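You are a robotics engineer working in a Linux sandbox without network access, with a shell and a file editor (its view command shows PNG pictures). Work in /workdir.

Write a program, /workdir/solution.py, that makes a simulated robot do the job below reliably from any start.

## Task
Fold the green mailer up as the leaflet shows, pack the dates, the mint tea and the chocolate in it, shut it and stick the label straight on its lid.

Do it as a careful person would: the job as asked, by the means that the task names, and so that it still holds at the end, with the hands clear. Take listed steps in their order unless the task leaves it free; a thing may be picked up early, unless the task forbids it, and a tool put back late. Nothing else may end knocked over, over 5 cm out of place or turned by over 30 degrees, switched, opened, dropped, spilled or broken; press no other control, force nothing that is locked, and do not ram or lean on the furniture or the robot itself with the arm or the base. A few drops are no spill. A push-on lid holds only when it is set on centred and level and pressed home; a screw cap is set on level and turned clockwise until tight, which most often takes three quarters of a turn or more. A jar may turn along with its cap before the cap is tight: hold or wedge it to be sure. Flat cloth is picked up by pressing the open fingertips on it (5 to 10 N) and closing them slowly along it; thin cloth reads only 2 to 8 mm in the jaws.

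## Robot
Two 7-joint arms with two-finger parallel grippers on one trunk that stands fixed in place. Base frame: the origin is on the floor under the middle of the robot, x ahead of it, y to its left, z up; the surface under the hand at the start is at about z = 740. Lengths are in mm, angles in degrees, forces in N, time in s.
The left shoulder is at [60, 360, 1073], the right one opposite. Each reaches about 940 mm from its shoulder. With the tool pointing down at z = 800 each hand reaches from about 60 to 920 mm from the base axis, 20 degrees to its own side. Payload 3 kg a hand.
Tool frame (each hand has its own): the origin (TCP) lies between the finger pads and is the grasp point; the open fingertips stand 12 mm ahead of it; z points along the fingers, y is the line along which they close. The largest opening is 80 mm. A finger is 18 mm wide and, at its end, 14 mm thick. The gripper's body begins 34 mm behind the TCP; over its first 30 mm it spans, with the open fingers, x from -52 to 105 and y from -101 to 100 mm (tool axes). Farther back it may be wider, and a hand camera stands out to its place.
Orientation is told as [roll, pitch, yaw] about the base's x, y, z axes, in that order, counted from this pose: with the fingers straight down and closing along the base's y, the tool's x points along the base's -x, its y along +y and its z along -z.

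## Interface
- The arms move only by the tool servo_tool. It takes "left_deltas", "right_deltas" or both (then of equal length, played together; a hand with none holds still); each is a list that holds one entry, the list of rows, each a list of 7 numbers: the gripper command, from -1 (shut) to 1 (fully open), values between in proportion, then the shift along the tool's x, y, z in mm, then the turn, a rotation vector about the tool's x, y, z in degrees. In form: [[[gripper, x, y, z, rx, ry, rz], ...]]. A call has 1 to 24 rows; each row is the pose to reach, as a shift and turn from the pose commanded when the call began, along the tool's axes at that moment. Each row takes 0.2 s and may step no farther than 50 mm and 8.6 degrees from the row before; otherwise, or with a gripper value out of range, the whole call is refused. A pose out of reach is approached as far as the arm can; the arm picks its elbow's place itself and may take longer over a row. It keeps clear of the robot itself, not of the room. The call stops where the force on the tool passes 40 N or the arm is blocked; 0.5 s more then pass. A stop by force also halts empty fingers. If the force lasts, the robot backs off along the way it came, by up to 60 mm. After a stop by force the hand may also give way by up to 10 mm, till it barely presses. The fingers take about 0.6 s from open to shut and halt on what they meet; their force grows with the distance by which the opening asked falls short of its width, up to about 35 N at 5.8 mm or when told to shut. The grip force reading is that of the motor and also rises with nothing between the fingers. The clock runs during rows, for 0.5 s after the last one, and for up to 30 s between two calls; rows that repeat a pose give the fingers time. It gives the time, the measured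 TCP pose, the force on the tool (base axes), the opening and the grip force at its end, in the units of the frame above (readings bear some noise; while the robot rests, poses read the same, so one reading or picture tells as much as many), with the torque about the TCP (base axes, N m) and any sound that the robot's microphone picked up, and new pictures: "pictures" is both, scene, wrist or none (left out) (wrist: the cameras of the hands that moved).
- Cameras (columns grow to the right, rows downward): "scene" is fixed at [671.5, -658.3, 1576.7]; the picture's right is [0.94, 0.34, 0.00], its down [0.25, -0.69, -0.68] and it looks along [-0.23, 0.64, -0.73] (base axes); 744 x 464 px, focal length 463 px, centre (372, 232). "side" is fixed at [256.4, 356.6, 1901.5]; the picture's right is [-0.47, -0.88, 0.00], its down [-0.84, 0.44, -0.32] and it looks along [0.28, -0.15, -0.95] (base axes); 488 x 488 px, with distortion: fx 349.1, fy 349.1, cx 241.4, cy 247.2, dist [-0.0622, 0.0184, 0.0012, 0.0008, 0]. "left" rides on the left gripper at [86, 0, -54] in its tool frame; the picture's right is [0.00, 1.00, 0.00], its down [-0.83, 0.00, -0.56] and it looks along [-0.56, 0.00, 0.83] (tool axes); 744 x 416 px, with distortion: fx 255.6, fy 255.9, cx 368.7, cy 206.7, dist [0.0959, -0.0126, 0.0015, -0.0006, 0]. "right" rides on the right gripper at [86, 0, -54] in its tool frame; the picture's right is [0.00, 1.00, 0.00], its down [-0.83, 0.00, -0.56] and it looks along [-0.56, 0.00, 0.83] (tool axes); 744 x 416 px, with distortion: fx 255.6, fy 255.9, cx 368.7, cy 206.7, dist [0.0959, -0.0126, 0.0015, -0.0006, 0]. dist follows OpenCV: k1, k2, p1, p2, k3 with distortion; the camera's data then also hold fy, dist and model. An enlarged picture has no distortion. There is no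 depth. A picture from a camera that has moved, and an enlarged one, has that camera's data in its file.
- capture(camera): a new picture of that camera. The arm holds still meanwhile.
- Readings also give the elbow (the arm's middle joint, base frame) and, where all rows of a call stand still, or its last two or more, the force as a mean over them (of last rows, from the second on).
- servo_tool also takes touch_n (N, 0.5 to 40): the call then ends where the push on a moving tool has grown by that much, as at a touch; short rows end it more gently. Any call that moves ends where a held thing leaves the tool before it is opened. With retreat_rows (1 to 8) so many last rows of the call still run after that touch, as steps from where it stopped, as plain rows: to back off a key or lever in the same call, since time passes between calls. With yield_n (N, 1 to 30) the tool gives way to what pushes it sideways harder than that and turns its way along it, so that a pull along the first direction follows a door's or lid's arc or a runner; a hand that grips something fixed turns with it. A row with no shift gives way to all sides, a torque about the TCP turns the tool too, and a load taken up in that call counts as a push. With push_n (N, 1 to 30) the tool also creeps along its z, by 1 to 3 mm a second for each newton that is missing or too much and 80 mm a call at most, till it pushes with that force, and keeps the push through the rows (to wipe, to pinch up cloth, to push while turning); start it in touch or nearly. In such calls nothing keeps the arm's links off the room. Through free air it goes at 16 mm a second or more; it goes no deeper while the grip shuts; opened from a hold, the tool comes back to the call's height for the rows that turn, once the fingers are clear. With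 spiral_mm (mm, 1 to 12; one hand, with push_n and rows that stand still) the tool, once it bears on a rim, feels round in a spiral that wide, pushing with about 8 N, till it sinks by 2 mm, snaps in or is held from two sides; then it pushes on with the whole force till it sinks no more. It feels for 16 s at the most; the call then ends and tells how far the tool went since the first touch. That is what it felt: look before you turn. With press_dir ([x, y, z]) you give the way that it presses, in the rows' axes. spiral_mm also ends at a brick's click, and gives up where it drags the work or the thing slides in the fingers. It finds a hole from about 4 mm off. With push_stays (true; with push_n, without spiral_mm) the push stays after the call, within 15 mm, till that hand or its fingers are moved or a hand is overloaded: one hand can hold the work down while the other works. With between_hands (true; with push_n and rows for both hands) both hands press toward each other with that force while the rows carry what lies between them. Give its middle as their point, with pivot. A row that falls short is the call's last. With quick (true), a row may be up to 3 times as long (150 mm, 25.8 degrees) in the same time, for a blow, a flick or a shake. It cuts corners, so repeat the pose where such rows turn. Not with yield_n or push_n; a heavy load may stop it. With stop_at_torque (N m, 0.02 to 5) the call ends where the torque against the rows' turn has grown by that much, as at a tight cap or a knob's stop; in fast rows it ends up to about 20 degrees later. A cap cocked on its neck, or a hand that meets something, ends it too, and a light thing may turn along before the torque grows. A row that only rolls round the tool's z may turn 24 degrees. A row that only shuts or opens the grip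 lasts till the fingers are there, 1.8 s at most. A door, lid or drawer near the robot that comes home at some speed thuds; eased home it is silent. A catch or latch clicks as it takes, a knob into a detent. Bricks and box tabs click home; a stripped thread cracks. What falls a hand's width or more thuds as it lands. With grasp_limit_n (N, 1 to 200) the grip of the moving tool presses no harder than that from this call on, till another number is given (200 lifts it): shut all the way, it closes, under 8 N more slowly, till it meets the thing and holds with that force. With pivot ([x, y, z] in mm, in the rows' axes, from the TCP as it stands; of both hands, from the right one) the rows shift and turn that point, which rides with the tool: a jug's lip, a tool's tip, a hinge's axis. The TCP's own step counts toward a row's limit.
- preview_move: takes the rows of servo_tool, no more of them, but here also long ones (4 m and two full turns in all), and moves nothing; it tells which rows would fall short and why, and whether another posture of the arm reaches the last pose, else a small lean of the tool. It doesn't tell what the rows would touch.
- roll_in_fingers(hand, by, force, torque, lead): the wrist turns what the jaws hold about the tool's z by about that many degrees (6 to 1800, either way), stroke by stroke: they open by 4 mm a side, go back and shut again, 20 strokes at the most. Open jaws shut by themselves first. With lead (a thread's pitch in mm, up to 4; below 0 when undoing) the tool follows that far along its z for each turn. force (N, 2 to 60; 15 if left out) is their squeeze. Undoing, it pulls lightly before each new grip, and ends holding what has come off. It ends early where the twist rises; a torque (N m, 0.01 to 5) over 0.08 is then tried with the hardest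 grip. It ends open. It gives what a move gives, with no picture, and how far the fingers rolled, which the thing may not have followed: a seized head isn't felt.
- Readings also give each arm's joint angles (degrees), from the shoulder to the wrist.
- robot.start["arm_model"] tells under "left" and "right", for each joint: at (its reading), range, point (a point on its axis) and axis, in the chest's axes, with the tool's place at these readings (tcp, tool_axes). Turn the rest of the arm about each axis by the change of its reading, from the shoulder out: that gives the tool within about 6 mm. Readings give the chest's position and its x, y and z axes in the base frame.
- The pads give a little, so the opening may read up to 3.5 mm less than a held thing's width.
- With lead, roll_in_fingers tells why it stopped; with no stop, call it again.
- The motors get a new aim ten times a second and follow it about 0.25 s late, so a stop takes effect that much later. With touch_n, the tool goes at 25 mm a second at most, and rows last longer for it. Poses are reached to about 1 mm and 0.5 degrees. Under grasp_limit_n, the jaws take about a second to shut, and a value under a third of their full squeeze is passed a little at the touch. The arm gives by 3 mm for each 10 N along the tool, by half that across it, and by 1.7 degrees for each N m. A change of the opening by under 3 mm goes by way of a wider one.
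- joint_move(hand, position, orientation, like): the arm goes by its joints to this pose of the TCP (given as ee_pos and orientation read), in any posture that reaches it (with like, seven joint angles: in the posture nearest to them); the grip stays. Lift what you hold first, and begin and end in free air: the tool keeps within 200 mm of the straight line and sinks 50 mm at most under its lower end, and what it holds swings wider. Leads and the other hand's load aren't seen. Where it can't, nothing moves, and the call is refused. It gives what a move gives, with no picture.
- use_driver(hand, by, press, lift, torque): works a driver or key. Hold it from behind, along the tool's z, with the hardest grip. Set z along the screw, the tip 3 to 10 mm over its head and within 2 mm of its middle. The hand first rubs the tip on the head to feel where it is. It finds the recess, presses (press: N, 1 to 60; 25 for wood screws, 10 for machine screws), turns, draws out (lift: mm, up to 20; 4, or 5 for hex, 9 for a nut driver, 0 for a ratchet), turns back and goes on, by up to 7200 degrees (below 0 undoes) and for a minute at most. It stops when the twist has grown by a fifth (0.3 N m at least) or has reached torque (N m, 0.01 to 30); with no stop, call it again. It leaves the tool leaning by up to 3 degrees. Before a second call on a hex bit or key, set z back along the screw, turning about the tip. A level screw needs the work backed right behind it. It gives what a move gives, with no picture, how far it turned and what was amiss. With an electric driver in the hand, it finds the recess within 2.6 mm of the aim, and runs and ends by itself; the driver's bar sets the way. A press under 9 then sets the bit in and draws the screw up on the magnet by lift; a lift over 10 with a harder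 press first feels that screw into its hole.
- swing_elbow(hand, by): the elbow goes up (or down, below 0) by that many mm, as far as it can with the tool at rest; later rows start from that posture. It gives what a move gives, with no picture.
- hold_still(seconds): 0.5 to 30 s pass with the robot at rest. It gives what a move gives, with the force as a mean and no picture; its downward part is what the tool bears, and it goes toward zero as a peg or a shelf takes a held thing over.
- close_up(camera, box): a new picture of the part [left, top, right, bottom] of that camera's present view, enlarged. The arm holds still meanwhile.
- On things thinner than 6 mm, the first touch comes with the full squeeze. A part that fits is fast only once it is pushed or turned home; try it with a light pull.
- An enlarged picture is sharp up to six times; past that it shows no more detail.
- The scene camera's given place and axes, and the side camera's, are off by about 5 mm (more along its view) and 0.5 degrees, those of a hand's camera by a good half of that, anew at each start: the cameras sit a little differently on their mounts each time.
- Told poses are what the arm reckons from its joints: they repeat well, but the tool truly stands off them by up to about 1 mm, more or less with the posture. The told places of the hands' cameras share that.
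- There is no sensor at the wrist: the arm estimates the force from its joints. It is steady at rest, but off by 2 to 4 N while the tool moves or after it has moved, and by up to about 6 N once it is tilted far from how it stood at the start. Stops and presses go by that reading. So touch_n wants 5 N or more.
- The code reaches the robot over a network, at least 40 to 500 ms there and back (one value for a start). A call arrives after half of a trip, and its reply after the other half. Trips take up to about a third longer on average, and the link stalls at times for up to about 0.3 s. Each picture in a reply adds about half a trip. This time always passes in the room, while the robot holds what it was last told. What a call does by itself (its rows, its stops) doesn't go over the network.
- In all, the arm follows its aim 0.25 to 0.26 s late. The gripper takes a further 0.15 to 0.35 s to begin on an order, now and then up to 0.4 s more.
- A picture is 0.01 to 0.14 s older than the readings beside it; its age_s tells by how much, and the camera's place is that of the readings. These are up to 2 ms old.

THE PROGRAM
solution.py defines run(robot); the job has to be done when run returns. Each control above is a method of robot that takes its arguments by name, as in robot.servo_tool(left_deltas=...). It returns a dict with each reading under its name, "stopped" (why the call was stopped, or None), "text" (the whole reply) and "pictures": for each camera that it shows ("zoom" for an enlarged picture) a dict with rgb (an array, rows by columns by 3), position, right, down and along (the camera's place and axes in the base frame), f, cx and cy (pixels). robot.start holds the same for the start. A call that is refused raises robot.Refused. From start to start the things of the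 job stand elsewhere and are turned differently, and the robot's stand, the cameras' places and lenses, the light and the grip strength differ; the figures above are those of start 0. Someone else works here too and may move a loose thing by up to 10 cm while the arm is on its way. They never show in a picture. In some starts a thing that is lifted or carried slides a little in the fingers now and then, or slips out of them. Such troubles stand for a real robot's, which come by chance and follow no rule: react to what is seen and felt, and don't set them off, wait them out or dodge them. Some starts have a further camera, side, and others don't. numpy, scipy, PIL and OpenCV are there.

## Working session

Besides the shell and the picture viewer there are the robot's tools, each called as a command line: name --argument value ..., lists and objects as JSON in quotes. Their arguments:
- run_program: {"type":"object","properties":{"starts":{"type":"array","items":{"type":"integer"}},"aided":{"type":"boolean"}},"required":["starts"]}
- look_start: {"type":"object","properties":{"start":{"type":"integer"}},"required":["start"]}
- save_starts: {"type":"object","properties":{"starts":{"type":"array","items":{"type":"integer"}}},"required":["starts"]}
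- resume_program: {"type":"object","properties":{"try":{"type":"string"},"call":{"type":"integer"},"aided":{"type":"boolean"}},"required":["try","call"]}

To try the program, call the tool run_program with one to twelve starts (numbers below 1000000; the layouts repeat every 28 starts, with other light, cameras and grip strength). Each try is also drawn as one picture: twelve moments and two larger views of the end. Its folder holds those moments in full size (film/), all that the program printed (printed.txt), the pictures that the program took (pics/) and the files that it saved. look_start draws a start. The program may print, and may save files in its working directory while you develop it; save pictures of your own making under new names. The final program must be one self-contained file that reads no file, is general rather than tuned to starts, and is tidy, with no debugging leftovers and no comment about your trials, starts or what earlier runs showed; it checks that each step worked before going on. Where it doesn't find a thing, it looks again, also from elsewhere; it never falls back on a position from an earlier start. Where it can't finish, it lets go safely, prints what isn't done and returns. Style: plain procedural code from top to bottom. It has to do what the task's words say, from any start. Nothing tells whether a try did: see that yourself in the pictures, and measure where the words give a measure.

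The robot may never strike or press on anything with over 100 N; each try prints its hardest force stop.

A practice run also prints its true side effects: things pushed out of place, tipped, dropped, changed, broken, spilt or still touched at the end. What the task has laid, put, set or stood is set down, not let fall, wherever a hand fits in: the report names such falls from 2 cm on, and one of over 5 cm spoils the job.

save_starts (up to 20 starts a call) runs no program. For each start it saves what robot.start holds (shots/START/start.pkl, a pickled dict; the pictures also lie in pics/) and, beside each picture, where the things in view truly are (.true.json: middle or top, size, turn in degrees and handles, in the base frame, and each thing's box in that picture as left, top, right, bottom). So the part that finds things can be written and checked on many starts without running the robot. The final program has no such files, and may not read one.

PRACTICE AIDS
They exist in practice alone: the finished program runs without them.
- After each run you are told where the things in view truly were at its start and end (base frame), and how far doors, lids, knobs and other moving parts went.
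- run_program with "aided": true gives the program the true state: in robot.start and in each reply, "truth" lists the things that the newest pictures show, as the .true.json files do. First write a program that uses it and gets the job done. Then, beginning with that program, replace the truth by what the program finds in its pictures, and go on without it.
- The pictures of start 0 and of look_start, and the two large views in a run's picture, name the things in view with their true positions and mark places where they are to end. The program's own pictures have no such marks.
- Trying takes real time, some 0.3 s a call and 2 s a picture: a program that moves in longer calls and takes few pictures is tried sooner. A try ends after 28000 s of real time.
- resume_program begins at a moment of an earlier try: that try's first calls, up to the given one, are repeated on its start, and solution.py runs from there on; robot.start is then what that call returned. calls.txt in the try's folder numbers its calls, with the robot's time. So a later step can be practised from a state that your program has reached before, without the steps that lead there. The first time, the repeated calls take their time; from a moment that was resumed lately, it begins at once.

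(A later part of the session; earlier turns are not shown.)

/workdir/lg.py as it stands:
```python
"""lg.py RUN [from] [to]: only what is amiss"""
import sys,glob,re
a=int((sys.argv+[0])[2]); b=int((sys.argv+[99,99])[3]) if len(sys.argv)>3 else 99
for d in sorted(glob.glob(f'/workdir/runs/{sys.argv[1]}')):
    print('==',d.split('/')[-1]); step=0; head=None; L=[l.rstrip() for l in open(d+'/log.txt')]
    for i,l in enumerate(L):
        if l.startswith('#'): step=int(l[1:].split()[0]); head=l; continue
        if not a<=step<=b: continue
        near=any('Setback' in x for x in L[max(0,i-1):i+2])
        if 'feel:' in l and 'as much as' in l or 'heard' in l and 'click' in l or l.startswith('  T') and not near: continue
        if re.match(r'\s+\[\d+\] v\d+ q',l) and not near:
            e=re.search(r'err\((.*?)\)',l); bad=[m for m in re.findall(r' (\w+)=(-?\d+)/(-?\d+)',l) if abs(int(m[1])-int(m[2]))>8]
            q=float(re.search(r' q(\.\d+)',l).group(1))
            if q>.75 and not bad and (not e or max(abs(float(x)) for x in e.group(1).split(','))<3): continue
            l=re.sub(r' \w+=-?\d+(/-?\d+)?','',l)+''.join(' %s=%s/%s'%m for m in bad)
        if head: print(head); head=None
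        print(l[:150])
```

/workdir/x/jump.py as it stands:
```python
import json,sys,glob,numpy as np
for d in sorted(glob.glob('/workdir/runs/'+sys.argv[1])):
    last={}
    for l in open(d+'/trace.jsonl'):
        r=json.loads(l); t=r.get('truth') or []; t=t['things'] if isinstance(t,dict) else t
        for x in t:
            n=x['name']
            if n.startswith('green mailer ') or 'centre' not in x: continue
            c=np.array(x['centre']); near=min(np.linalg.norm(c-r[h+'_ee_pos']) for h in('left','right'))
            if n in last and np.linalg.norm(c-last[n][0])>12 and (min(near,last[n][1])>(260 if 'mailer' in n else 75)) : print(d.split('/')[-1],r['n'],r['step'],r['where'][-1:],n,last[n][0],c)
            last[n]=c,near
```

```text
truly, at the end (base frame, mm): green mailer middle [472.0, 29.0, 741.0], turned -90.0 degrees; dates middle [477.0, 32.0, 751.0], turned -90.0 degrees; green mailer inside top [476.0, 28.0, 743.0], turned -90.0 degrees; mint tea middle [476.0, 28.0, 767.0], turned -89.0 degrees; chocolate middle [476.0, 28.0, 783.0], turned -90.0 degrees; label middle [474.0, 13.0, 814.0], turned -90.0 degrees; green mailer left wall top middle [472.0, 129.0, 815.0], turned to 86.8 degrees (shut 90.0, open 0.0); label feeder middle [529.0, -331.0, 777.0], turned -104.0 degrees; green mailer left outer wall middle [472.0, 132.0, 778.0], turned to 89.6 degrees (shut 90.0, open 0.0); green mailer left front ear middle [439.0, 129.0, 779.0], turned to 89.4 degrees (shut 90.0, open 0.0); green mailer left lid wing middle [476.0, 118.0, 785.0], turned to 94.5 degrees (shut 90.0, open 0.0); green mailer left inner wall middle [472.0, 125.0, 779.0], turned to 92.6 degrees (shut 90.0, open 0.0); green mailer left back ear middle [501.0, 129.0, 777.0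], turned to 89.5 degrees (shut 90.0, open 0.0); green mailer right wall top middle [472.0, -72.0, 815.0], turned to 87.8 degrees (shut 90.0, open 0.0); green mailer lid middle [474.0, 28.0, 812.0], turned to 92.8 degrees (shut 90.0, open 0.0); green mailer right outer wall middle [472.0, -75.0, 778.0], turned to 89.6 degrees (shut 90.0, open 0.0)
truly, parts that move: green mailer right front ear turns from 90 (shut) to 0 (open) degrees: -0 at the start, -14.2 to 149.5 on the way, 89.4 at the end; green mailer right outer wall turns from 90 (shut) to 0 (open) degrees: -0 at the start, -0 to 90.3 on the way, 89.6 at the end; green mailer front wall turns from 90 (shut) to 0 (open) degrees: -0 at the start, -0 to 143.2 on the way, 83.2 at the end; green mailer left inner wall turns from 90 (shut) to 0 (open) degrees: 0 at the start, -0.1 to 111.1 on the way, 92.6 at the end; green mailer right wall top turns from 90 (shut) to 0 (open) degrees: 0 at the start, 0 to 93.4 on the way, 87.8 at the end; green mailer right back ear turns from 90 (shut) to 0 (open) degrees: 0 at the start, -27.8 to 148.4 on the way, 89.5 at the end; green mailer back wall turns from 90 (shut) to 0 (open) degrees: -0 at the start, -0 to 148 on the way, 89.9 at the end; green mailer right inner wall turns from 90 (shut) to 0 (open) degrees: 0 at the start, 0 to 112 on the way, 91.6 at the end

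start 50: the program ran to its end; ended at 1065 s after 502 calls; force stops 0; side effects: none; picture: runs/075_start50/film.png
truly, at the start (base frame, mm): green mailer middle [608.0, -91.0, 741.0], turned -107.0 degrees; dates middle [492.0, 386.0, 757.0], turned 58.0 degrees; green mailer inside top [612.0, -93.0, 743.0], turned -107.0 degrees; mint tea middle [564.0, 341.0, 757.0], turned 58.0 degrees; chocolate middle [636.0, 297.0, 757.0], turned 58.0 degrees; label middle [527.0, -460.0, 815.0], turned -69.0 degrees; beige work board middle [564.0, 341.0, 744.0], turned 58.0 degrees; green mailer right back ear middle [654.0, -234.0, 741.0], turned to 0.0 degrees (shut 90.0, open 0.0); green mailer right wall top middle [555.0, -263.0, 741.0], turned to 0.0 degrees (shut 90.0, open 0.0); green mailer right outer wall middle [567.0, -225.0, 741.0], turned to -0.0 degrees (shut 90.0, open 0.0); green mailer right inner wall middle [543.0, -300.0, 741.0], turned to 0.0 degrees (shut 90.0, open 0.0); label feeder middle [572.0, -443.0, 777.0], turned -69.0 degrees; green mailer right lid wing middle [739.0, -257.0, 741.0], turned to 0.0 degrees (shut 90.0, open 0.0); green mailer left inner wall middle [674.0, 117.0, 741.0], turned to 0.0 degrees (shut 90.0, open 0.0); green mailer right front ear middle [489.0, -183.0, 741.0], turned to -0.0 degrees (shut 90.0, open 0.0); green mailer back wall middle [693.0, -118.0, 741.0], turned to -0.0 degrees (shut 90.0, open 0.0)
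truly, at the end (base frame, mm): green mailer middle [478.0, -20.0, 741.0], turned -89.0 degrees; dates middle [483.0, -15.0, 751.0], turned -88.0 degrees; green mailer inside top [482.0, -20.0, 743.0], turned -89.0 degrees; mint tea middle [483.0, -18.0, 767.0], turned -89.0 degrees; chocolate middle [483.0, -19.0, 783.0], turned 92.0 degrees; label middle [478.0, -36.0, 814.0], turned -90.0 degrees; green mailer left wall top middle [475.0, 80.0, 815.0], turned to 84.9 degrees (shut 90.0, open 0.0); green mailer left outer wall middle [475.0, 84.0, 778.0], turned to 89.6 degrees (shut 90.0, open 0.0); green mailer left front ear middle [442.0, 79.0, 779.0], turned to 89.4 degrees (shut 90.0, open 0.0); green mailer left lid wing middle [479.0, 71.0, 785.0], turned to 92.5 degrees (shut 90.0, open 0.0); green mailer left inner wall middle [475.0, 76.0, 780.0], turned to 94.5 degrees (shut 90.0, open 0.0); green mailer left back ear middle [504.0, 81.0, 776.0], turned to 89.5 degrees (shut 90.0, open 0.0); label feeder middle [572.0, -443.0, 777.0], turned -69.0 degrees; green mailer lid middle [479.0, -20.0, 812.0], turned to 92.6 degrees (shut 90.0, open 0.0); green mailer right wall top middle [480.0, -120.0, 815.0], turned to 88.0 degrees (shut 90.0, open 0.0); green mailer right outer wall middle [480.0, -123.0, 778.0], turned to 89.6 degrees (shut 90.0, open 0.0)
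truly, parts that move: green mailer right back ear turns from 90 (shut) to 0 (open) degrees: 0 at the start, -27.8 to 144.8 on the way, 89.5 at the end; green mailer right wall top turns from 90 (shut) to 0 (open) degrees: 0 at the start, 0 to 91.1 on the way, 88 at the end; green mailer right outer wall turns from 90 (shut) to 0 (open) degrees: -0 at the start, -0 to 90.3 on the way, 89.6 at the end; green mailer right inner wall turns from 90 (shut) to 0 (open) degrees: 0 at the start, 0 to 112.3 on the way, 91.4 at the end; green mailer right lid wing turns from 90 (shut) to 0 (open) degrees: 0 at the start, 0 to 162 on the way, 94.4 at the end; green mailer left inner wall turns from 90 (shut) to 0 (open) degrees: 0 at the start, 0 to 113.6 on the way, 94.5 at the end; green mailer right front ear turns from 90 (shut) to 0 (open) degrees: -0 at the start, -14.7 to 147.4 on the way, 89.4 at the end; green mailer back wall turns from 90 (shut) to 0 (open) degrees: -0 at the start, -0 to 147.8 on the way, 90.1 at the end

start 51: the program ran to its end; ended at 1172 s after 472 calls; force stops 0; side effects: none; picture: runs/075_start51/film.png
truly, at the start (base frame, mm): green mailer middle [551.0, -90.0, 741.0], turned -124.0 degrees; dates middle [479.0, 438.0, 757.0], turned 29.0 degrees; green mailer inside top [554.0, -92.0, 743.0], turned -124.0 degrees; mint tea middle [520.0, 364.0, 757.0], turned 29.0 degrees; chocolate middle [561.0, 289.0, 757.0], turned 29.0 degrees; label middle [520.0, -434.0, 815.0], turned -96.0 degrees; green mailer right outer wall middle [472.0, -205.0, 741.0], turned to -0.0 degrees (shut 90.0, open 0.0); green mailer back wall middle [624.0, -139.0, 741.0], turned to -0.0 degrees (shut 90.0, open 0.0); green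 mailer right back ear middle [553.0, -240.0, 741.0], turned to 0.0 degrees (shut 90.0, open 0.0); green mailer front wall middle [478.0, -40.0, 741.0], turned to -0.0 degrees (shut 90.0, open 0.0); green mailer right front ear middle [410.0, -142.0, 741.0], turned to -0.0 degrees (shut 90.0, open 0.0); green mailer right wall top middle [449.0, -238.0, 741.0], turned to 0.0 degrees (shut 90.0, open 0.0); green mailer right inner wall middle [427.0, -270.0, 741.0], turned to 0.0 degrees (shut 90.0, open 0.0); green mailer lid middle [695.0, -188.0, 741.0], turned to -0.0 degrees (shut 90.0, open 0.0); green mailer right lid wing middle [627.0, -286.0, 741.0], turned to 0.0 degrees (shut 90.0, open 0.0); green mailer left back ear middle [692.0, -37.0, 741.0], turned to 0.0 degrees (shut 90.0, open 0.0)
truly, at the end (base frame, mm): green mailer middle [466.0, -52.0, 741.0], turned -90.0 degrees; dates middle [471.0, -46.0, 751.0], turned -90.0 degrees; mint tea middle [470.0, -50.0, 767.0], turned -90.0 degrees; chocolate middle [470.0, -50.0, 783.0], turned -90.0 degrees; label middle [469.0, -67.0, 814.0], turned -91.0 degrees; green mailer left wall top middle [466.0, 49.0, 815.0], turned to 85.6 degrees (shut 90.0, open 0.0); green mailer left outer wall middle [466.0, 52.0, 778.0], turned to 89.6 degrees (shut 90.0, open 0.0); green mailer left front ear middle [433.0, 49.0, 779.0], turned to 89.4 degrees (shut 90.0, open 0.0); green mailer left inner wall middle [466.0, 45.0, 779.0], turned to 93.8 degrees (shut 90.0, open 0.0); green mailer left lid wing middle [471.0, 38.0, 786.0], turned to 95.2 degrees (shut 90.0, open 0.0); green mailer left back ear middle [495.0, 48.0, 777.0], turned to 89.5 degrees (shut 90.0, open 0.0); label feeder middle [568.0, -439.0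, 777.0], turned -96.0 degrees; green mailer right wall top middle [466.0, -152.0, 815.0], turned to 87.4 degrees (shut 90.0, open 0.0); green mailer lid middle [468.0, -52.0, 812.0], turned to 93.3 degrees (shut 90.0, open 0.0); green mailer right outer wall middle [466.0, -155.0, 778.0], turned to 89.6 degrees (shut 90.0, open 0.0); green mailer right front ear middle [433.0, -152.0, 779.0], turned to 89.4 degrees (shut 90.0, open 0.0)
truly, parts that move: green mailer right outer wall turns from 90 (shut) to 0 (open) degrees: -0 at the start, -0 to 90.3 on the way, 89.6 at the end; green mailer back wall turns from 90 (shut) to 0 (open) degrees: -0 at the start, -0 to 148.1 on the way, 89.4 at the end; green mailer right back ear turns from 90 (shut) to 0 (open) degrees: 0 at the start, -27.8 to 148.1 on the way, 89.6 at the end; green mailer front wall turns from 90 (shut) to 0 (open) degrees: -0 at the start, -0 to 144.5 on the way, 83.1 at the end; green mailer right front ear turns from 90 (shut) to 0 (open) degrees: -0 at the start, -17.7 to 148.8 on the way, 89.4 at the end; green mailer right wall top turns from 90 (shut) to 0 (open) degrees: 0 at the start, -0.2 to 92.5 on the way, 87.4 at the end; green mailer right inner wall turns from 90 (shut) to 0 (open) degrees: 0 at the start, -0.2 to 113.9 on the way, 92 at the end; green mailer lid turns from 90 (shut) to 0 (open) degrees: -0 at the start, -94 to 93.3 on the way, 93.3 at the end

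start 52: the program ran to its end; ended at 1085 s after 561 calls; force stops 1, the hardest at 40 N; side effects: none; picture: runs/075_start52/film.png
truly, at the start (base frame, mm): green mailer middle [406.0, -34.0, 741.0], turned -116.0 degrees; dates middle [592.0, 343.0, 757.0], turned -110.0 degrees; green mailer inside top [410.0, -35.0, 743.0], turned -116.0 degrees; mint tea middle [512.0, 373.0, 757.0], turned -110.0 degrees; chocolate middle [432.0, 402.0, 757.0], turned -110.0 degrees; label middle [453.0, -409.0, 815.0], turned -117.0 degrees; green mailer tuck flap middle [637.0, -147.0, 741.0], turned to -0.0 degrees (shut 90.0, open 0.0); beige work board middle [512.0, 373.0, 744.0], turned -110.0 degrees; green mailer lid middle [563.0, -111.0, 741.0], turned to -0.0 degrees (shut 90.0, open 0.0); green mailer right lid wing middle [510.0, -217.0, 741.0], turned to 0.0 degrees (shut 90.0, open 0.0); green mailer back wall middle [486.0, -73.0, 741.0], turned to -0.0 degrees (shut 90.0, open 0.0); green mailer left lid wing middle [615.0, -4.0, 741.0], turned to 0.0 degrees (shut 90.0, open 0.0); green mailer right back ear middle [430.0, -182.0, 741.0], turned to 0.0 degrees (shut 90.0, open 0.0); label feeder middle [495.0, -431.0, 777.0], turned -117.0 degrees; green mailer left inner wall middle [503.0, 163.0, 741.0], turned to 0.0 degrees (shut 90.0, open 0.0); green mailer left back ear middle [538.0, 38.0, 741.0], turned to 0.0 degrees (shut 90.0, open 0.0)
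truly, at the end (base frame, mm): green mailer middle [464.0, -33.0, 741.0], turned -90.0 degrees; dates middle [592.0, 343.0, 757.0], turned -110.0 degrees; green mailer inside top [468.0, -33.0, 743.0], turned -90.0 degrees; mint tea middle [512.0, 373.0, 757.0], turned -110.0 degrees; chocolate middle [432.0, 402.0, 757.0], turned -110.0 degrees; label middle [453.0, -409.0, 815.0], turned -117.0 degrees; green mailer left lid wing middle [518.0, 85.0, 863.0], turned to 1.2 degrees (shut 90.0, open 0.0); green mailer right lid wing middle [515.0, -152.0, 863.0], turned to 6.5 degrees (shut 90.0, open 0.0); green mailer left wall top middle [465.0, 115.0, 802.0], turned to 40.2 degrees (shut 90.0, open 0.0); green mailer left inner wall middle [465.0, 81.0, 815.0], turned to 72.1 degrees (shut 90.0, open 0.0); green mailer right front ear middle [406.0, -156.0, 776.0], turned to -6.0 degrees (shut 90.0, open 0.0); green mailer left outer wall middle [465.0, 93.0, 770.0], turned to 51.5 degrees (shut 90.0, open 0.0); green mailer right inner wall middle [463.0, -252.0, 742.0], turned to 0.0 degrees (shut 90.0, open 0.0); green mailer left front ear middle [432.0, 68.0, 779.0], turned to 85.9 degrees (shut 90.0, open 0.0); green mailer right wall top middle [464.0, -213.0, 742.0], turned to 0.1 degrees (shut 90.0, open 0.0); green mailer right back ear middle [523.0, -156.0, 776.0], turned to -10.5 degrees (shut 90.0, open 0.0)
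truly, parts that move: green mailer tuck flap turns from 90 (shut) to 0 (open) degrees: -0 at the start, -0 to 5 on the way, 0.5 at the end; green mailer lid turns from 90 (shut) to 0 (open) degrees: -0 at the start, -0 to 25.8 on the way, 10.6 at the end; green mailer right lid wing turns from 90 (shut) to 0 (open) degrees: 0 at the start, 0 to 20.5 on the way, 6.5 at the end; green mailer back wall turns from 90 (shut) to 0 (open) degrees: -0 at the start, -0 to 148.3 on the way, 84.6 at the end; green mailer left lid wing turns from 90 (shut) to 0 (open) degrees: 0 at the start, -1.4 to 12.6 on the way, 1.2 at the end; green mailer right back ear turns from 90 (shut) to 0 (open) degrees: 0 at the start, -27.8 to 0.1 on the way, -10.5 at the end; green mailer left inner wall turns from 90 (shut) to 0 (open) degrees: 0 at the start, -0.1 to 119.8 on the way, 72.1 at the end; green mailer left back ear turns from 90 (shut) to 0 (open) degrees: 0 at the start, -27.8 to 147.6 on the way, 89.4 at the end

start 53: the program ran to its end; ended at 1011 s after 455 calls; force stops 0; side effects: none; picture: runs/075_start53/film.png
truly, at the start (base frame, mm): green mailer middle [501.0, -42.0, 741.0], turned -93.0 degrees; dates middle [560.0, 455.0, 757.0], turned 14.0 degrees; green mailer inside top [505.0, -42.0, 743.0], turned -93.0 degrees; mint tea middle [580.0, 372.0, 757.0], turned 14.0 degrees; chocolate middle [601.0, 290.0, 757.0], turned 14.0 degrees; label middle [586.0, -425.0, 815.0], turned -108.0 degrees; green mailer right back ear middle [581.0, -169.0, 741.0], turned to 0.0 degrees (shut 90.0, open 0.0); green mailer right outer wall middle [493.0, -182.0, 741.0], turned to -0.0 degrees (shut 90.0, open 0.0); green mailer right wall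 top middle [491.0, -221.0, 741.0], turned to 0.0 degrees (shut 90.0, open 0.0); green mailer right inner wall middle [489.0, -260.0, 741.0], turned to 0.0 degrees (shut 90.0, open 0.0); green mailer right lid wing middle [668.0, -171.0, 741.0], turned to 0.0 degrees (shut 90.0, open 0.0); green mailer right front ear middle [408.0, -159.0, 741.0], turned to -0.0 degrees (shut 90.0, open 0.0); green mailer back wall middle [590.0, -47.0, 741.0], turned to -0.0 degrees (shut 90.0, open 0.0); beige work board middle [580.0, 372.0, 744.0], turned 14.0 degrees; green mailer lid middle [676.0, -52.0, 741.0], turned to -0.0 degrees (shut 90.0, open 0.0); green mailer left inner wall middle [514.0, 176.0, 741.0], turned to 0.0 degrees (shut 90.0, open 0.0)
truly, at the end (base frame, mm): green mailer middle [485.0, -44.0, 741.0], turned -90.0 degrees; dates middle [490.0, -40.0, 751.0], turned -90.0 degrees; green mailer inside top [489.0, -44.0, 743.0], turned -90.0 degrees; mint tea middle [490.0, -43.0, 767.0], turned -91.0 degrees; chocolate middle [488.0, -44.0, 783.0], turned -91.0 degrees; label middle [486.0, -60.0, 814.0], turned -92.0 degrees; green mailer left wall top middle [486.0, 56.0, 815.0], turned to 86.1 degrees (shut 90.0, open 0.0); green mailer left outer wall middle [486.0, 60.0, 778.0], turned to 89.6 degrees (shut 90.0, open 0.0); green mailer left front ear middle [454.0, 56.0, 778.0], turned to 89.4 degrees (shut 90.0, open 0.0); green mailer left lid wing middle [489.0, 46.0, 785.0], turned to 94.5 degrees (shut 90.0, open 0.0); green mailer left inner wall middle [486.0, 52.0, 779.0], turned to 93.3 degrees (shut 90.0, open 0.0); green mailer left back ear middle [514.0, 56.0, 776.0], turned to 89.5 degrees (shut 90.0, open 0.0); green mailer right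 wall top middle [484.0, -144.0, 814.0], turned to 93.6 degrees (shut 90.0, open 0.0); green mailer lid middle [486.0, -44.0, 812.0], turned to 92.5 degrees (shut 90.0, open 0.0); label feeder middle [631.0, -440.0, 777.0], turned -108.0 degrees; green mailer right outer wall middle [484.0, -148.0, 778.0], turned to 89.6 degrees (shut 90.0, open 0.0)
truly, parts that move: green mailer right back ear turns from 90 (shut) to 0 (open) degrees: 0 at the start, -27.8 to 149.9 on the way, 89.5 at the end; green mailer right outer wall turns from 90 (shut) to 0 (open) degrees: -0 at the start, -0 to 90.4 on the way, 89.6 at the end; green mailer right wall top turns from 90 (shut) to 0 (open) degrees: 0 at the start, 0 to 94.8 on the way, 93.6 at the end; green mailer right inner wall turns from 90 (shut) to 0 (open) degrees: 0 at the start, 0 to 110.7 on the way, 85.8 at the end; green mailer right lid wing turns from 90 (shut) to 0 (open) degrees: 0 at the start, 0 to 161.8 on the way, 94.8 at the end; green mailer right front ear turns from 90 (shut) to 0 (open) degrees: -0 at the start, -13.9 to 151 on the way, 89.4 at the end; green mailer back wall turns from 90 (shut) to 0 (open) degrees: -0 at the start, -0 to 148.1 on the way, 90.1 at the end; green mailer lid turns from 90 (shut) to 0 (open) degrees: -0 at the start, -94.4 to 92.5 on the way, 92.5 at the end

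start 54: the program ran to its end; ended at 1115 s after 511 calls; force stops 0; side effects: none; picture: runs/075_start54/film.png
truly, at the start (base frame, mm): green mailer middle [502.0, 25.0, 741.0], turned -66.0 degrees; dates middle [592.0, 597.0, 757.0], turned -11.0 degrees; green mailer inside top [506.0, 27.0, 743.0], turned -66.0 degrees; mint tea middle [576.0, 514.0, 757.0], turned -11.0 degrees; chocolate middle [559.0, 430.0, 757.0], turned -11.0 degrees; label middle [573.0, -310.0, 815.0], turned -74.0 degrees; green mailer right front ear middle [474.0, -123.0, 741.0], turned to -0.0 degrees (shut 90.0, open 0.0); green mailer front wall middle [422.0, -11.0, 741.0], turned to -0.0 degrees (shut 90.0, open 0.0); green mailer right outer wall middle [560.0, -103.0, 741.0], turned to -0.0 degrees (shut 90.0, open 0.0); green mailer right wall top middle [576.0, -139.0, 741.0], turned to 0.0 degrees (shut 90.0, open 0.0); green mailer right back ear middle [631.0, -51.0, 741.0], turned to 0.0 degrees (shut 90.0, open 0.0); green mailer right inner wall middle [592.0, -174.0, 741.0], turned to 0.0 degrees (shut 90.0, open 0.0); green mailer back wall middle [582.0, 61.0, 741.0], turned to -0.0 degrees (shut 90.0, open 0.0); green mailer left front ear middle [373.0, 101.0, 741.0], turned to -0.0 degrees (shut 90.0, open 0.0); beige work board middle [576.0, 514.0, 744.0], turned -11.0 degrees; green mailer left outer wall middle [444.0, 152.0, 741.0], turned to -0.0 degrees (shut 90.0, open 0.0)
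truly, at the end (base frame, mm): green mailer middle [483.0, 50.0, 741.0], turned -99.0 degrees; dates middle [486.0, 52.0, 751.0], turned -100.0 degrees; green mailer inside top [487.0, 49.0, 743.0], turned -99.0 degrees; mint tea middle [487.0, 49.0, 767.0], turned -99.0 degrees; chocolate middle [486.0, 48.0, 783.0], turned -99.0 degrees; label middle [481.0, 32.0, 814.0], turned -99.0 degrees; green mailer left wall top middle [499.0, 149.0, 815.0], turned to 85.1 degrees (shut 90.0, open 0.0); green mailer left outer wall middle [500.0, 152.0, 778.0], turned to 89.6 degrees (shut 90.0, open 0.0); green mailer left front ear middle [467.0, 154.0, 779.0], turned to 89.4 degrees (shut 90.0, open 0.0); green mailer left lid wing middle [501.0, 138.0, 786.0], turned to 95.2 degrees (shut 90.0, open 0.0); green mailer left inner wall middle [499.0, 145.0, 779.0], turned to 94.3 degrees (shut 90.0, open 0.0); green mailer left back ear middle [528.0, 144.0, 776.0], turned to 89.5 degrees (shut 90.0, open 0.0); green mailer lid middle [484.0, 50.0, 812.0], turned to 92.6 degrees (shut 90.0, open 0.0); green mailer right wall top middle [466.0, -49.0, 815.0], turned to 87.9 degrees (shut 90.0, open 0.0); green mailer right outer wall middle [466.0, -52.0, 778.0], turned to 89.6 degrees (shut 90.0, open 0.0); green mailer right front ear middle [434.0, -43.0, 779.0], turned to 89.4 degrees (shut 90.0, open 0.0)
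truly, parts that move: green mailer right front ear turns from 90 (shut) to 0 (open) degrees: -0 at the start, -14.9 to 147.4 on the way, 89.4 at the end; green mailer front wall turns from 90 (shut) to 0 (open) degrees: -0 at the start, -0 to 143.6 on the way, 83.2 at the end; green mailer right outer wall turns from 90 (shut) to 0 (open) degrees: -0 at the start, -0 to 90.3 on the way, 89.6 at the end; green mailer right wall top turns from 90 (shut) to 0 (open) degrees: 0 at the start, 0 to 94.3 on the way, 87.9 at the end; green mailer right back ear turns from 90 (shut) to 0 (open) degrees: 0 at the start, -27.4 to 150.2 on the way, 89.5 at the end; green mailer right inner wall turns from 90 (shut) to 0 (open) degrees: 0 at the start, 0 to 112.7 on the way, 91.5 at the end; green mailer back wall turns from 90 (shut) to 0 (open) degrees: -0 at the start, -0 to 147.6 on the way, 90.1 at the end; green mailer left front ear turns from 90 (shut) to 0 (open) degrees: -0 at the start, -14.9 to 148.1 on the way, 89.4 at the end

start 55: the program ran to its end; ended at 1098 s after 489 calls; force stops 0; side effects: none; picture: runs/075_start55/film.png
truly, at the start (base frame, mm): green mailer middle [525.0, -3.0, 741.0], turned -74.0 degrees; dates middle [472.0, 378.0, 757.0], turned 105.0 degrees; green mailer inside top [528.0, -2.0, 743.0], turned -74.0 degrees; mint tea middle [554.0, 401.0, 757.0], turned 105.0 degrees; chocolate middle [636.0, 423.0, 757.0], turned 105.0 degrees; label middle [566.0, -367.0, 815.0], turned -102.0 degrees; green mailer right outer wall middle [563.0, -138.0, 741.0], turned to -0.0 degrees (shut 90.0, open 0.0); green mailer right wall top middle [574.0, -176.0, 741.0], turned to 0.0 degrees (shut 90.0, open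 0.0); beige work board middle [554.0, 401.0, 744.0], turned 105.0 degrees; green mailer right back ear middle [641.0, -97.0, 741.0], turned to 0.0 degrees (shut 90.0, open 0.0); green mailer right inner wall middle [585.0, -213.0, 741.0], turned to 0.0 degrees (shut 90.0, open 0.0); green mailer right front ear middle [475.0, -145.0, 741.0], turned to -0.0 degrees (shut 90.0, open 0.0); green mailer left inner wall middle [464.0, 207.0, 741.0], turned to 0.0 degrees (shut 90.0, open 0.0); green mailer right lid wing middle [724.0, -70.0, 741.0], turned to 0.0 degrees (shut 90.0, open 0.0); green mailer back wall middle [609.0, 21.0, 741.0], turned to -0.0 degrees (shut 90.0, open 0.0); green mailer left wall top middle [475.0, 170.0, 741.0], turned to 0.0 degrees (shut 90.0, open 0.0)
truly, at the end (base frame, mm): green mailer middle [491.0, 30.0, 741.0], turned -90.0 degrees; dates middle [496.0, 34.0, 751.0], turned 90.0 degrees; green mailer inside top [495.0, 30.0, 743.0], turned -90.0 degrees; mint tea middle [495.0, 31.0, 767.0], turned 90.0 degrees; chocolate middle [496.0, 28.0, 783.0], turned 90.0 degrees; label middle [496.0, 15.0, 814.0], turned -91.0 degrees; green mailer left wall top middle [491.0, 130.0, 815.0], turned to 84.7 degrees (shut 90.0, open 0.0); green mailer left outer wall middle [491.0, 133.0, 778.0], turned to 89.6 degrees (shut 90.0, open 0.0); green mailer left front ear middle [458.0, 130.0, 779.0], turned to 89.4 degrees (shut 90.0, open 0.0); green mailer left lid wing middle [495.0, 119.0, 786.0], turned to 94.6 degrees (shut 90.0, open 0.0); green mailer left inner wall middle [491.0, 126.0, 780.0], turned to 94.7 degrees (shut 90.0, open 0.0); green mailer left back ear middle [520.0, 130.0, 776.0], turned to 89.5 degrees (shut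 90.0, open 0.0); label feeder middle [613.0, -377.0, 777.0], turned -102.0 degrees; green mailer right wall top middle [492.0, -71.0, 815.0], turned to 87.7 degrees (shut 90.0, open 0.0); green mailer lid middle [493.0, 30.0, 812.0], turned to 92.6 degrees (shut 90.0, open 0.0); green mailer right outer wall middle [492.0, -74.0, 778.0], turned to 89.6 degrees (shut 90.0, open 0.0)
truly, parts that move: green mailer right outer wall turns from 90 (shut) to 0 (open) degrees: -0 at the start, -0 to 90.3 on the way, 89.6 at the end; green mailer right wall top turns from 90 (shut) to 0 (open) degrees: 0 at the start, 0 to 90.1 on the way, 87.7 at the end; green mailer right back ear turns from 90 (shut) to 0 (open) degrees: 0 at the start, -27.8 to 145.2 on the way, 90 at the end; green mailer right inner wall turns from 90 (shut) to 0 (open) degrees: 0 at the start, 0 to 109.4 on the way, 91.7 at the end; green mailer right front ear turns from 90 (shut) to 0 (open) degrees: -0 at the start, -16.4 to 147.8 on the way, 89.4 at the end; green mailer left inner wall turns from 90 (shut) to 0 (open) degrees: 0 at the start, -0.1 to 118.7 on the way, 94.7 at the end; green mailer right lid wing turns from 90 (shut) to 0 (open) degrees: 0 at the start, 0 to 159.4 on the way, 93.5 at the end; green mailer back wall turns from 90 (shut) to 0 (open) degrees: -0 at the start, -0 to 148.1 on the way, 90.1 at the end
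```

```bash
cd /workdir; python3 lg.py '075*' | grep -v "^  label v\|v7 err\|^#0 \|held thing left\|raise_elbow"; python3 x/jump.py '075*'
```

```text
== 075_start28
#2 [35] t=61 raising the back wall
  elbow right 67 2 [-30, -9, 55, 151, 40, 34, -8] [26, -6, -2, 152, 27, 30, 0] 0.2 3
#6 [134] t=272 folding the left ears
#11 [269] t=555 folding the right wing
  elbow right 276 2 [5, 1, 32, 144, 24, 26, 17] [5, 1, 32, 144, 24, 26, 17] 0.2 2
#12 [281] t=586 changing hands
  elbow right 284 2 [5, 2, 32, 143, 24, 27, 16] [5, 2, 32, 143, 24, 27, 16] 0.3 2
#13 [292] t=600 folding the tuck flap
  elbow left 327 2 [-17, -10, 34, 153, 36, 35, -13] [16, -8, -1, 154, 27, 32, -7] 0.2 3
#19 [410] t=849 changing hands
  elbow left 413 2 [-16, -9, 32, 153, 35, 35, -13] [13, -7, 1, 154, 28, 32, -8] 0.7 2
#20 [420] t=867 shutting the lid
#21 [453] t=940 sticking the label on
#22 [478] t=996 pressing the label down
  ![487] ['press_label:1473'] stopped in row 7 (left hand): FORCE at 40 N
Setback in pressing the label down: stopped in row 7 (left hand): FORCE at 40 N
  [497] v127 q.91(297) (474,29,-0) err(0.6,0.1,-0.5)
The label lies 1.1 degrees off square.
The mailer is folded, packed, shut and labelled.
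END t= 1051.6
== 075_start29
#6 [111] t=230 folding the left ears
#13 [268] t=571 folding the tuck flap
  elbow left 303 2 [-11, -3, 30, 147, 29, 35, -11] [13, -2, 4, 148, 27, 34, -9] 0.4 3
#21 [425] t=919 sticking the label on
#22 [450] t=977 pressing the label down
The label lies 1.6 degrees off square.
The mailer is folded, packed, shut and labelled.
END t= 1009.3
== 075_start33
#6 [111] t=235 folding the left ears
  [114] v39 q.91(311) (459,30,1) err(3.9,-0.2,-0.2)
#7 [140] t=296 rolling the left wall in
  elbow left 172 2 [-17, -13, 35, 156, 39, 35, -13] [14, -11, 1, 158, 27, 31, -5] 0.6 3
#10 [218] t=467 rolling the right wall in
  elbow right 243 2 [6, 4, 30, 141, 20, 27, 19] [15, 4, 22, 141, 22, 27, 18] 0.3 2
#20 [393] t=856 shutting the lid
  elbow left 420 2 [-30, -12, 47, 153, 40, 37, -16] [14, -8, 1, 154, 28, 32, -8] 0.8 3
#21 [427] t=936 sticking the label on
#22 [452] t=996 pressing the label down
The label lies 0.2 degrees off square.
The mailer is folded, packed, shut and labelled.
END t= 1028.5
== 075_start41
#1 [13] t=18 raising the front wall
  ![25] ['raise_front_wall:938', 'lift_by_edge:912'] stopped in row 12 (right hand): FORCE at 40 N
Setback in raising the front wall: stopped in row 12 (right hand): FORCE at 40 N
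  [33] v13 q.97(465) (565,7,-28) err(0.0,0.3,0.3)
#7 [158] t=318 rolling the left wall in
  elbow left 190 2 [-17, -8, 45, 152, 37, 32, -5] [18, -6, 7, 153, 28, 30, 1] 0.4 3
#9 [205] t=414 folding the right ears
#10 [239] t=483 rolling the right wall in
  elbow right 264 2 [-10, -9, 39, 154, 39, 30, 0] [36, -7, -8, 155, 26, 26, 9] 0.7 3
#20 [414] t=853 shutting the lid
  elbow left 441 2 [-27, -13, 57, 153, 46, 33, -4] [19, -8, 10, 155, 31, 27, 6] 0.2 3
#21 [448] t=930 sticking the label on
#22 [474] t=988 pressing the label down
The label lies 1.4 degrees off square.
The mailer is folded, packed, shut and labelled.
END t= 1018.9
== 075_start47
#1 [13] t=18 raising the front wall
  ![26] ['raise_front_wall:938', 'lift_by_edge:913'] stopped in row 2 (left hand): FORCE at 40 N
Setback in raising the front wall: stopped in row 2 (left hand): FORCE at 40 N
  [34] v13 q.99(469) (566,20,26) err(-0.3,0.1,-0.3)
#2 [55] t=94 raising the back wall
  ![82] ['raise_back_wall:949', 'lift_by_edge:912'] stopped in row 11 (left hand): FORCE at 40 N
Setback in raising the back wall: stopped in row 11 (left hand): FORCE at 40 N
  [90] v31 q.99(457) (516,33,-1) err(-0.7,0.4,-0.0)
#7 [198] t=381 rolling the left wall in
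  [256] v70 q.85(126) (542,-107,-8) err(-0.0,0.0,0.1) LW=-4/8
#8 [257] t=502 changing hands
  [265] v72 q.98(408) (547,-112,-8) err(0.3,-0.3,-0.2) LI=90/99
#9 [266] t=514 folding the right ears
  [270] v74 q.98(268) (547,-111,-8) err(0.2,0.7,-0.2) LI=90/99
  [280] v76 q.98(251) (530,60,0) err(-0.4,-0.5,0.1) LI=90/99
  [290] v78 q.98(129) (530,59,0) err(-0.8,0.5,0.4) LI=90/99
  [297] v80 q.98(185) (531,60,0) err(-0.4,0.6,0.3) LI=90/99
#10 [298] t=581 rolling the right wall in
  [312] v82 q.97(225) (532,59,0) err(0.5,1.3,0.3) LI=90/99
  [318] v84 q.80(141 RW) (532,58,-0) err(0.0,0.6,-0.2) tilt4 F=86/91 B=78/70 L=5/11 LW=2/8 LI=90/99
Setback in rolling the right wall in: the back stands at 78 degrees
  T F=91 LBE=90 RBE=83 RW=15 RO=36
  [327] v86 q.96(428) (530,57,-0) err(0.0,0.3,-0.4) LI=90/99
  [330] v88 q.97(359) (530,58,-0) err(-0.1,0.9,-0.3) LI=90/99
  [338] v90 q.98(250) (530,58,-0) err(0.6,1.3,-0.1) tilt1 LI=90/99
  [344] v92 q.84(167 RW) (530,57,-0) err(-0.3,1.1,-0.1) tilt3 B=76/70 L=7/11 LW=2/8 LI=90/99
Setback in rolling the right wall in: the back stands at 76 degrees
  [353] v94 q.97(443) (525,56,-0) err(0.2,0.4,-0.1) LI=90/99
  [356] v96 q.97(350) (525,57,-0) err(-0.1,0.8,-0.1) LI=90/99
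  [364] v98 q.98(251) (525,57,-0) err(-0.1,0.9,-0.0) tilt1 LI=90/99
  [370] v100 q.83(166 RW) (525,56,-0) err(0.1,0.9,-0.1) tilt3 F=87/91 B=77/70 L=6/11 LI=90/99
Setback in rolling the right wall in: the back stands at 77 degrees
  T RW=19
  elbow right 374 2 [-6, 3, 30, 141, 23, 32, 3] [-6, 3, 30, 141, 23, 32, 3] 0.1 2
  [381] v102 q.99(462) (528,55,-0) err(0.4,0.0,-0.3) LI=90/99
  [384] v104 q.98(364) (528,56,-0) err(-0.0,0.7,-0.3) LI=90/99
  [392] v106 q.98(248) (528,56,-0) err(0.3,0.6,-0.0) tilt1 LI=90/99
  [398] v108 q.85(173) (529,55,0) err(-0.3,1.0,0.0) tilt3 B=76/70 L=6/11 LI=90/99
Setback in rolling the right wall in: the back stands at 76 degrees
  [407] v110 q.98(453) (526,54,0) err(0.5,0.4,0.1) LI=90/99
  [410] v112 q.99(366) (526,55,0) err(0.2,0.9,0.2) LI=90/99
  [417] v114 q.98(251) (525,55,0) err(0.2,0.6,0.2) LI=90/99
  [423] v116 q.88(192) (525,54,0) err(0.4,1.3,0.2) tilt3 B=76/70 L=6/11 LI=90/99
Setback in rolling the right wall in: the back stands at 76 degrees
  T RW=22
  elbow right 427 2 [-9, 3, 32, 141, 22, 31, 3] [3, 3, 20, 141, 24, 32, 2] 0.5 2
  [434] v118 q.98(455) (525,53,-0) err(0.6,-0.2,-0.0) LI=90/99
  [437] v120 q.97(356) (524,53,-0) err(0.1,0.3,-0.0) LI=90/99
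  [445] v122 q.98(252) (523,53,-0) err(-0.3,0.9,-0.1) LI=90/99
  [451] v124 q.90(203) (523,53,-0) err(-0.2,0.5,-0.1) tilt3 B=75/70 L=6/11 LI=90/99
Setback in rolling the right wall in: the back stands at 75 degrees
  ![456] ['clear_away:1622', 'clear_away:1518', 'let_go:779'] stopped in row 1 (left hand): FORCE at 40 N
Not done: rolling the right wall in; folding the r
END t= 858.1
== 075_start49
#2 [35] t=67 raising the back wall
  elbow right 65 2 [-28, -8, 53, 151, 39, 33, -7] [28, -5, -4, 152, 27, 29, 0] 0.7 4
#7 [161] t=351 rolling the left wall in
  [181] v55 q.93(190) (469,30,-1) err(0.0,-0.8,-0.2) B=90/90
Setback in rolling the left wall in: the tab did not click into its slot
  T F=82 B=78 LFE=90 LBE=90 LW=6 LO=90 LR=60 LI=120
  [224] v57 q.83(260 LI)>.81(251 LI) (474,32,-2) err(4.2,0.3,-0.8) LI=58/73
  [227] v59 q.83(147 B) (471,32,-1) err(0.5,-0.3,0.0) LI=58/73
  [236] v61 q.90(167 LFE) (471,31,-1) err(0.2,-1.0,-0.4) LI=58/72
#8 [262] t=570 changing hands
  [270] v68 q.95(420) (471,32,-1) err(1.1,-0.6,0.3) LI=90/99
#9 [271] t=584 folding the right ears
  [275] v70 q.91(208) (473,33,-1) err(2.9,-0.0,0.3) LI=90/99
  [284] v72 q.94(215) (471,150,-0) err(1.1,-0.1,-0.1) LI=90/99
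  [294] v74 q.97(127) (472,150,1) err(-0.1,0.0,0.6) LI=90/99
  [301] v76 q.97(175) (473,150,0) err(0.1,0.4,0.5) LI=90/99
#10 [302] t=655 rolling the right wall in
  [316] v78 q.94(223) (474,150,0) err(0.5,1.0,0.2) LI=90/100
  ![320] ['roll_side_wall:1151', 'curl_side_flap:1105'] stopped in row 14 (left hand): FORCE at 40 N
  [333] v81 q.98(193) (476,148,0) err(0.8,1.4,0.2) LI=90/100
#11 [334] t=728 folding the right wing
  elbow right 341 2 [3, 3, 32, 142, 22, 27, 16] [16, 3, 20, 142, 24, 28, 15] 0.4 2
  [345] v83 q.99(202) (476,148,0) err(0.4,1.0,0.0) LI=90/100
#12 [346] t=761 changing hands
  [354] v85 q.99(318) (470,148,0) err(0.8,0.6,-0.6) LI=90/100
#13 [355] t=775 folding the tuck flap
  [359] v87 q.90(179) (472,148,1) err(2.6,0.8,-0.2) LI=90/100
  [369] v89 q.98(204) (460,30,-0) err(0.3,1.0,-0.2) LI=90/100
#16 [414] t=915 packing the dates
  [426] v103 q.87(175) (459,31,-0) err(0.6,-0.0,-0.4) LI=90/102
#17 [433] t=956 packing the mint tea
  [445] v108 q.85(169) (458,31,-0) err(0.4,0.2,-0.3) LI=90/102
#18 [452] t=998 packing the chocolate
  [464] v113 q.85(164) (458,31,-0) err(0.4,0.3,-0.3) LI=90/102
#20 [479] t=1056 shutting the lid
  [511] v124 q.88(382) (458,31,-0) err(1.1,0.6,-0.0) LI=90/104
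#21 [512] t=1136 sticking the label on
  [514] v126 q.91(258) (458,31,0) err(0.8,0.6,0.0) LI=90/104
#22 [537] t=1197 pressing the label down
  [539] v131 q.90(295) (458,30,0) err(0.3,0.4,0.1) LI=90/104
  [556] v135 q.88(199) (458,30,0) err(0.1,0.5,0.1) LI=90/104
The label lies 0.6 degrees off square.
The mailer is folded, packed, shut and labelled.
END t= 1230.8
== 075_start50
#10 [247] t=515 rolling the right wall in
  elbow right 272 2 [-9, -4, 32, 149, 31, 32, -3] [23, -4, 0, 149, 27, 31, 0] 1.0 3
#16 [357] t=760 packing the dates
  dates v98 err [-0.7, 2.7, -0.3, 0.0]
  dates v99 err [-0.7, 2.7, -0.3, 0.0]
#17 [376] t=800 packing the mint tea
  mint tea v103 err [-0.3, 2.7, -0.3, 0.0]
  mint tea v104 err [-0.3, 2.7, -0.3, 0.0]
#20 [423] t=896 shutting the lid
#21 [456] t=972 sticking the label on
#22 [482] t=1032 pressing the label down
The label lies 1.7 degrees off square.
The mailer is folded, packed, shut and labelled.
END t= 1063.6
== 075_start51
#4 [92] t=221 folding the front wall
  elbow right 99 2 [-98, 45, 101, 159, -48, 40, 49] [29, -16, -13, 162, 22, 30, 0] 1.5 8
#7 [141] t=344 rolling the left wall in
  elbow left 173 2 [-11, -10, 37, 154, 37, 33, -8] [19, -8, 5, 154, 29, 30, -1] 0.4 3
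#12 [259] t=645 changing hands
  [267] v71 q.64(109 F)>.99(313) (467,38,-1) err(0.6,-0.2,0.0)
#13 [268] t=661 folding the tuck flap
  [272] v73 q.85(175) (473,39,-1) err(6.9,0.7,-0.4)
#19 [385] t=955 changing hands
  elbow left 388 2 [104, -38, -87, 149, -43, 35, 52] [19, -5, 6, 151, 29, 30, 0] 1.2 5
#21 [427] t=1064 sticking the label on
#22 [452] t=1132 pressing the label down
The label lies 1.2 degrees off square.
The mailer is folded, packed, shut and labelled.
END t= 1169.9
== 075_start52
#2 [33] t=60 raising the back wall
  ![59] ['raise_back_wall:949', 'lift_by_edge:912'] stopped in row 11 (left hand): FORCE at 40 N
Setback in raising the back wall: stopped in row 11 (left hand): FORCE at 40 N
  [67] v25 q.98(502) (444,-47,-0) err(-0.5,-0.3,0.5)
#4 [110] t=219 folding the front wall
  elbow right 117 1 [-99, 50, 100, 159, -53, 44, 50] [-130, 20, 140, 163, 3, 28, 10] 0.5 2
#5 [121] t=247 changing hands
  elbow right 124 2 [-128, 18, 138, 162, 4, 28, 7] [30, -15, -17, 161, 19, 30, -2] 0.5 8
#7 [159] t=325 rolling the left wall in
  [179] v55 q.92(226) (447,-46,-1) err(0.4,-0.6,-0.1) B=92/90 RBE=-14/-10
Setback in rolling the left wall in: the tab did not click into its slot
  T LFE=90 LBE=90 LO=90 LR=61 LI=119 RBE=-10
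  elbow left 217 2 [-4, -8, 31, 153, 35, 32, -3] [14, -7, 12, 153, 30, 30, 0] 0.4 2
  [224] v57 q.95(472) (448,-44,-1) err(0.4,-1.1,0.3) LI=58/72
  [227] v59 q.87(212 RO) (451,-44,-1) err(3.1,-0.9,0.2) LI=59/72
  [236] v61 q.93(184) (452,-44,-1) err(0.3,-1.4,-0.0) LI=59/72
Setback in rolling the left wall in: the tab did not click into its slot
  T B=86
  [291] v65 q.96(493) (454,-42,-1) err(0.1,-0.6,0.4) LI=58/72
  [294] v67 q.91(255 LFE) (454,-41,-1) err(-0.1,-0.2,0.4) LI=58/72
  [301] v69 q.95(190) (454,-41,-1) err(1.1,-0.4,0.1) LI=59/72
  elbow left 305 2 [46, -13, -33, 158, 14, 30, 0] [15, -10, -1, 157, 27, 32, -9] 0.5 3
  [309] v71 q.93(172) (455,-42,-1) err(0.6,-1.5,0.2) B=88/89
Setback in rolling the left wall in: the tab did not click into its slot
  elbow left 352 2 [55, -8, -30, 154, 20, 28, 6] [18, -6, 7, 153, 30, 30, 0] 0.3 3
  [359] v73 q.97(498) (456,-39,-0) err(0.2,-0.5,-0.4) LI=58/72
  [362] v75 q.91(253 LFE) (456,-39,-1) err(0.0,-0.4,-0.5) LI=59/72
  [369] v77 q.94(184) (457,-40,-1) err(1.1,-1.5,-0.5) LI=59/72
Setback in rolling the left wall in: the tab did not click into its slot
  [425] v81 q.96(492) (458,-37,-0) err(-0.2,-0.6,-0.1) LI=58/72
  [428] v83 q.87(227 LFE) (458,-36,-0) err(0.1,-0.4,-0.2) LI=59/72
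  [436] v85 q.94(185) (460,-37,-1) err(0.7,-1.5,-0.6) LI=59/72
  elbow left 440 2 [46, -12, -34, 157, 15, 31, 0] [14, -10, 0, 156, 27, 33, -9] 0.2 3
Setback in rolling the left wall in: the tab did not click into its slot
  elbow left 489 2 [54, -7, -30, 153, 20, 28, 6] [18, -6, 6, 152, 28, 30, 0] 1.4 3
  [496] v89 q.96(430) (461,-35,-0) err(-0.2,-0.9,-0.2) LI=59/72
  [499] v91 q.88(203 RO) (463,-35,-0) err(2.3,-0.8,-0.5) LI=60/72
  [506] v93 q.95(186) (464,-36,-1) err(0.8,-1.1,0.1) LI=60/72
Setback in rolling the left wall in: the tab did not click into its slot
  T LFE=86 LO=52 LR=40 LI=72
Not done: rolling the left wall in; changing hands
END t= 1084.7
== 075_start53
#2 [33] t=63 raising the back wall
  [54] v21 q.98(466) (505,-41,-4) err(-3.1,1.6,-0.3) tilt13
#6 [96] t=207 folding the left ears
  [99] v33 q.89(288 RFE) (511,-43,-4) err(3.1,0.1,-0.0)
#11 [231] t=509 folding the right wing
  elbow right 238 2 [-6, -3, 31, 148, 30, 31, -2] [16, -3, 7, 149, 28, 31, 0] 0.4 3
#14 [290] t=635 folding the left wing
  elbow left 298 2 [-9, -4, 34, 149, 32, 31, -2] [15, -3, 8, 149, 29, 30, 0] 0.2 3
#21 [410] t=915 sticking the label on
#22 [435] t=976 pressing the label down
The label lies 1.7 degrees off square.
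The mailer is folded, packed, shut and labelled.
END t= 1009.6
== 075_start54
#1 [13] t=19 raising the front wall
  [32] v13 q.99(472) (506,25,25) err(-0.4,-0.7,0.4) F=3
Setback in raising the front wall: the front stands at 3 degrees
  T F=3
#3 [98] t=186 folding the back wall
  [118] v43 q.83(242) (486,1,-5) err(-3.4,0.2,-0.7) tilt14 F=50/40
  [133] v49 q.85(264) (481,1,-3) err(-3.0,-0.2,0.6) tilt14 LFE=9/0
#9 [245] t=511 folding the right ears
#19 [425] t=922 changing hands
  elbow left 428 2 [-20, -1, 30, 145, 25, 38, -20] [5, -1, 5, 145, 24, 38, -19] 0.9 3
#21 [466] t=1018 sticking the label on
#22 [491] t=1080 pressing the label down
The label lies 0.1 degrees off square.
The mailer is folded, packed, shut and labelled.
END t= 1113.0
== 075_start55
#11 [260] t=585 folding the right wing
  elbow right 267 2 [-3, 1, 34, 143, 24, 29, 11] [-3, 1, 34, 143, 24, 29, 11] 0.1 2
#12 [272] t=618 changing hands
  elbow right 275 2 [-3, 2, 34, 143, 24, 28, 11] [-3, 2, 34, 143, 24, 28, 11] 0.1 2
#19 [400] t=900 changing hands
  elbow left 403 2 [-22, -6, 38, 150, 33, 34, -12] [8, -5, 6, 151, 28, 33, -9] 0.7 3
#20 [410] t=919 shutting the lid
#21 [442] t=997 sticking the label on
  elbow right 465 2 [-12, -3, 34, 148, 30, 32, -3] [24, -3, -1, 148, 27, 31, 0] 0.3 3
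#22 [469] t=1063 pressing the label down
The label lies 1.2 degrees off square.
The mailer is folded, packed, shut and labelled.
END t= 1097.0
```

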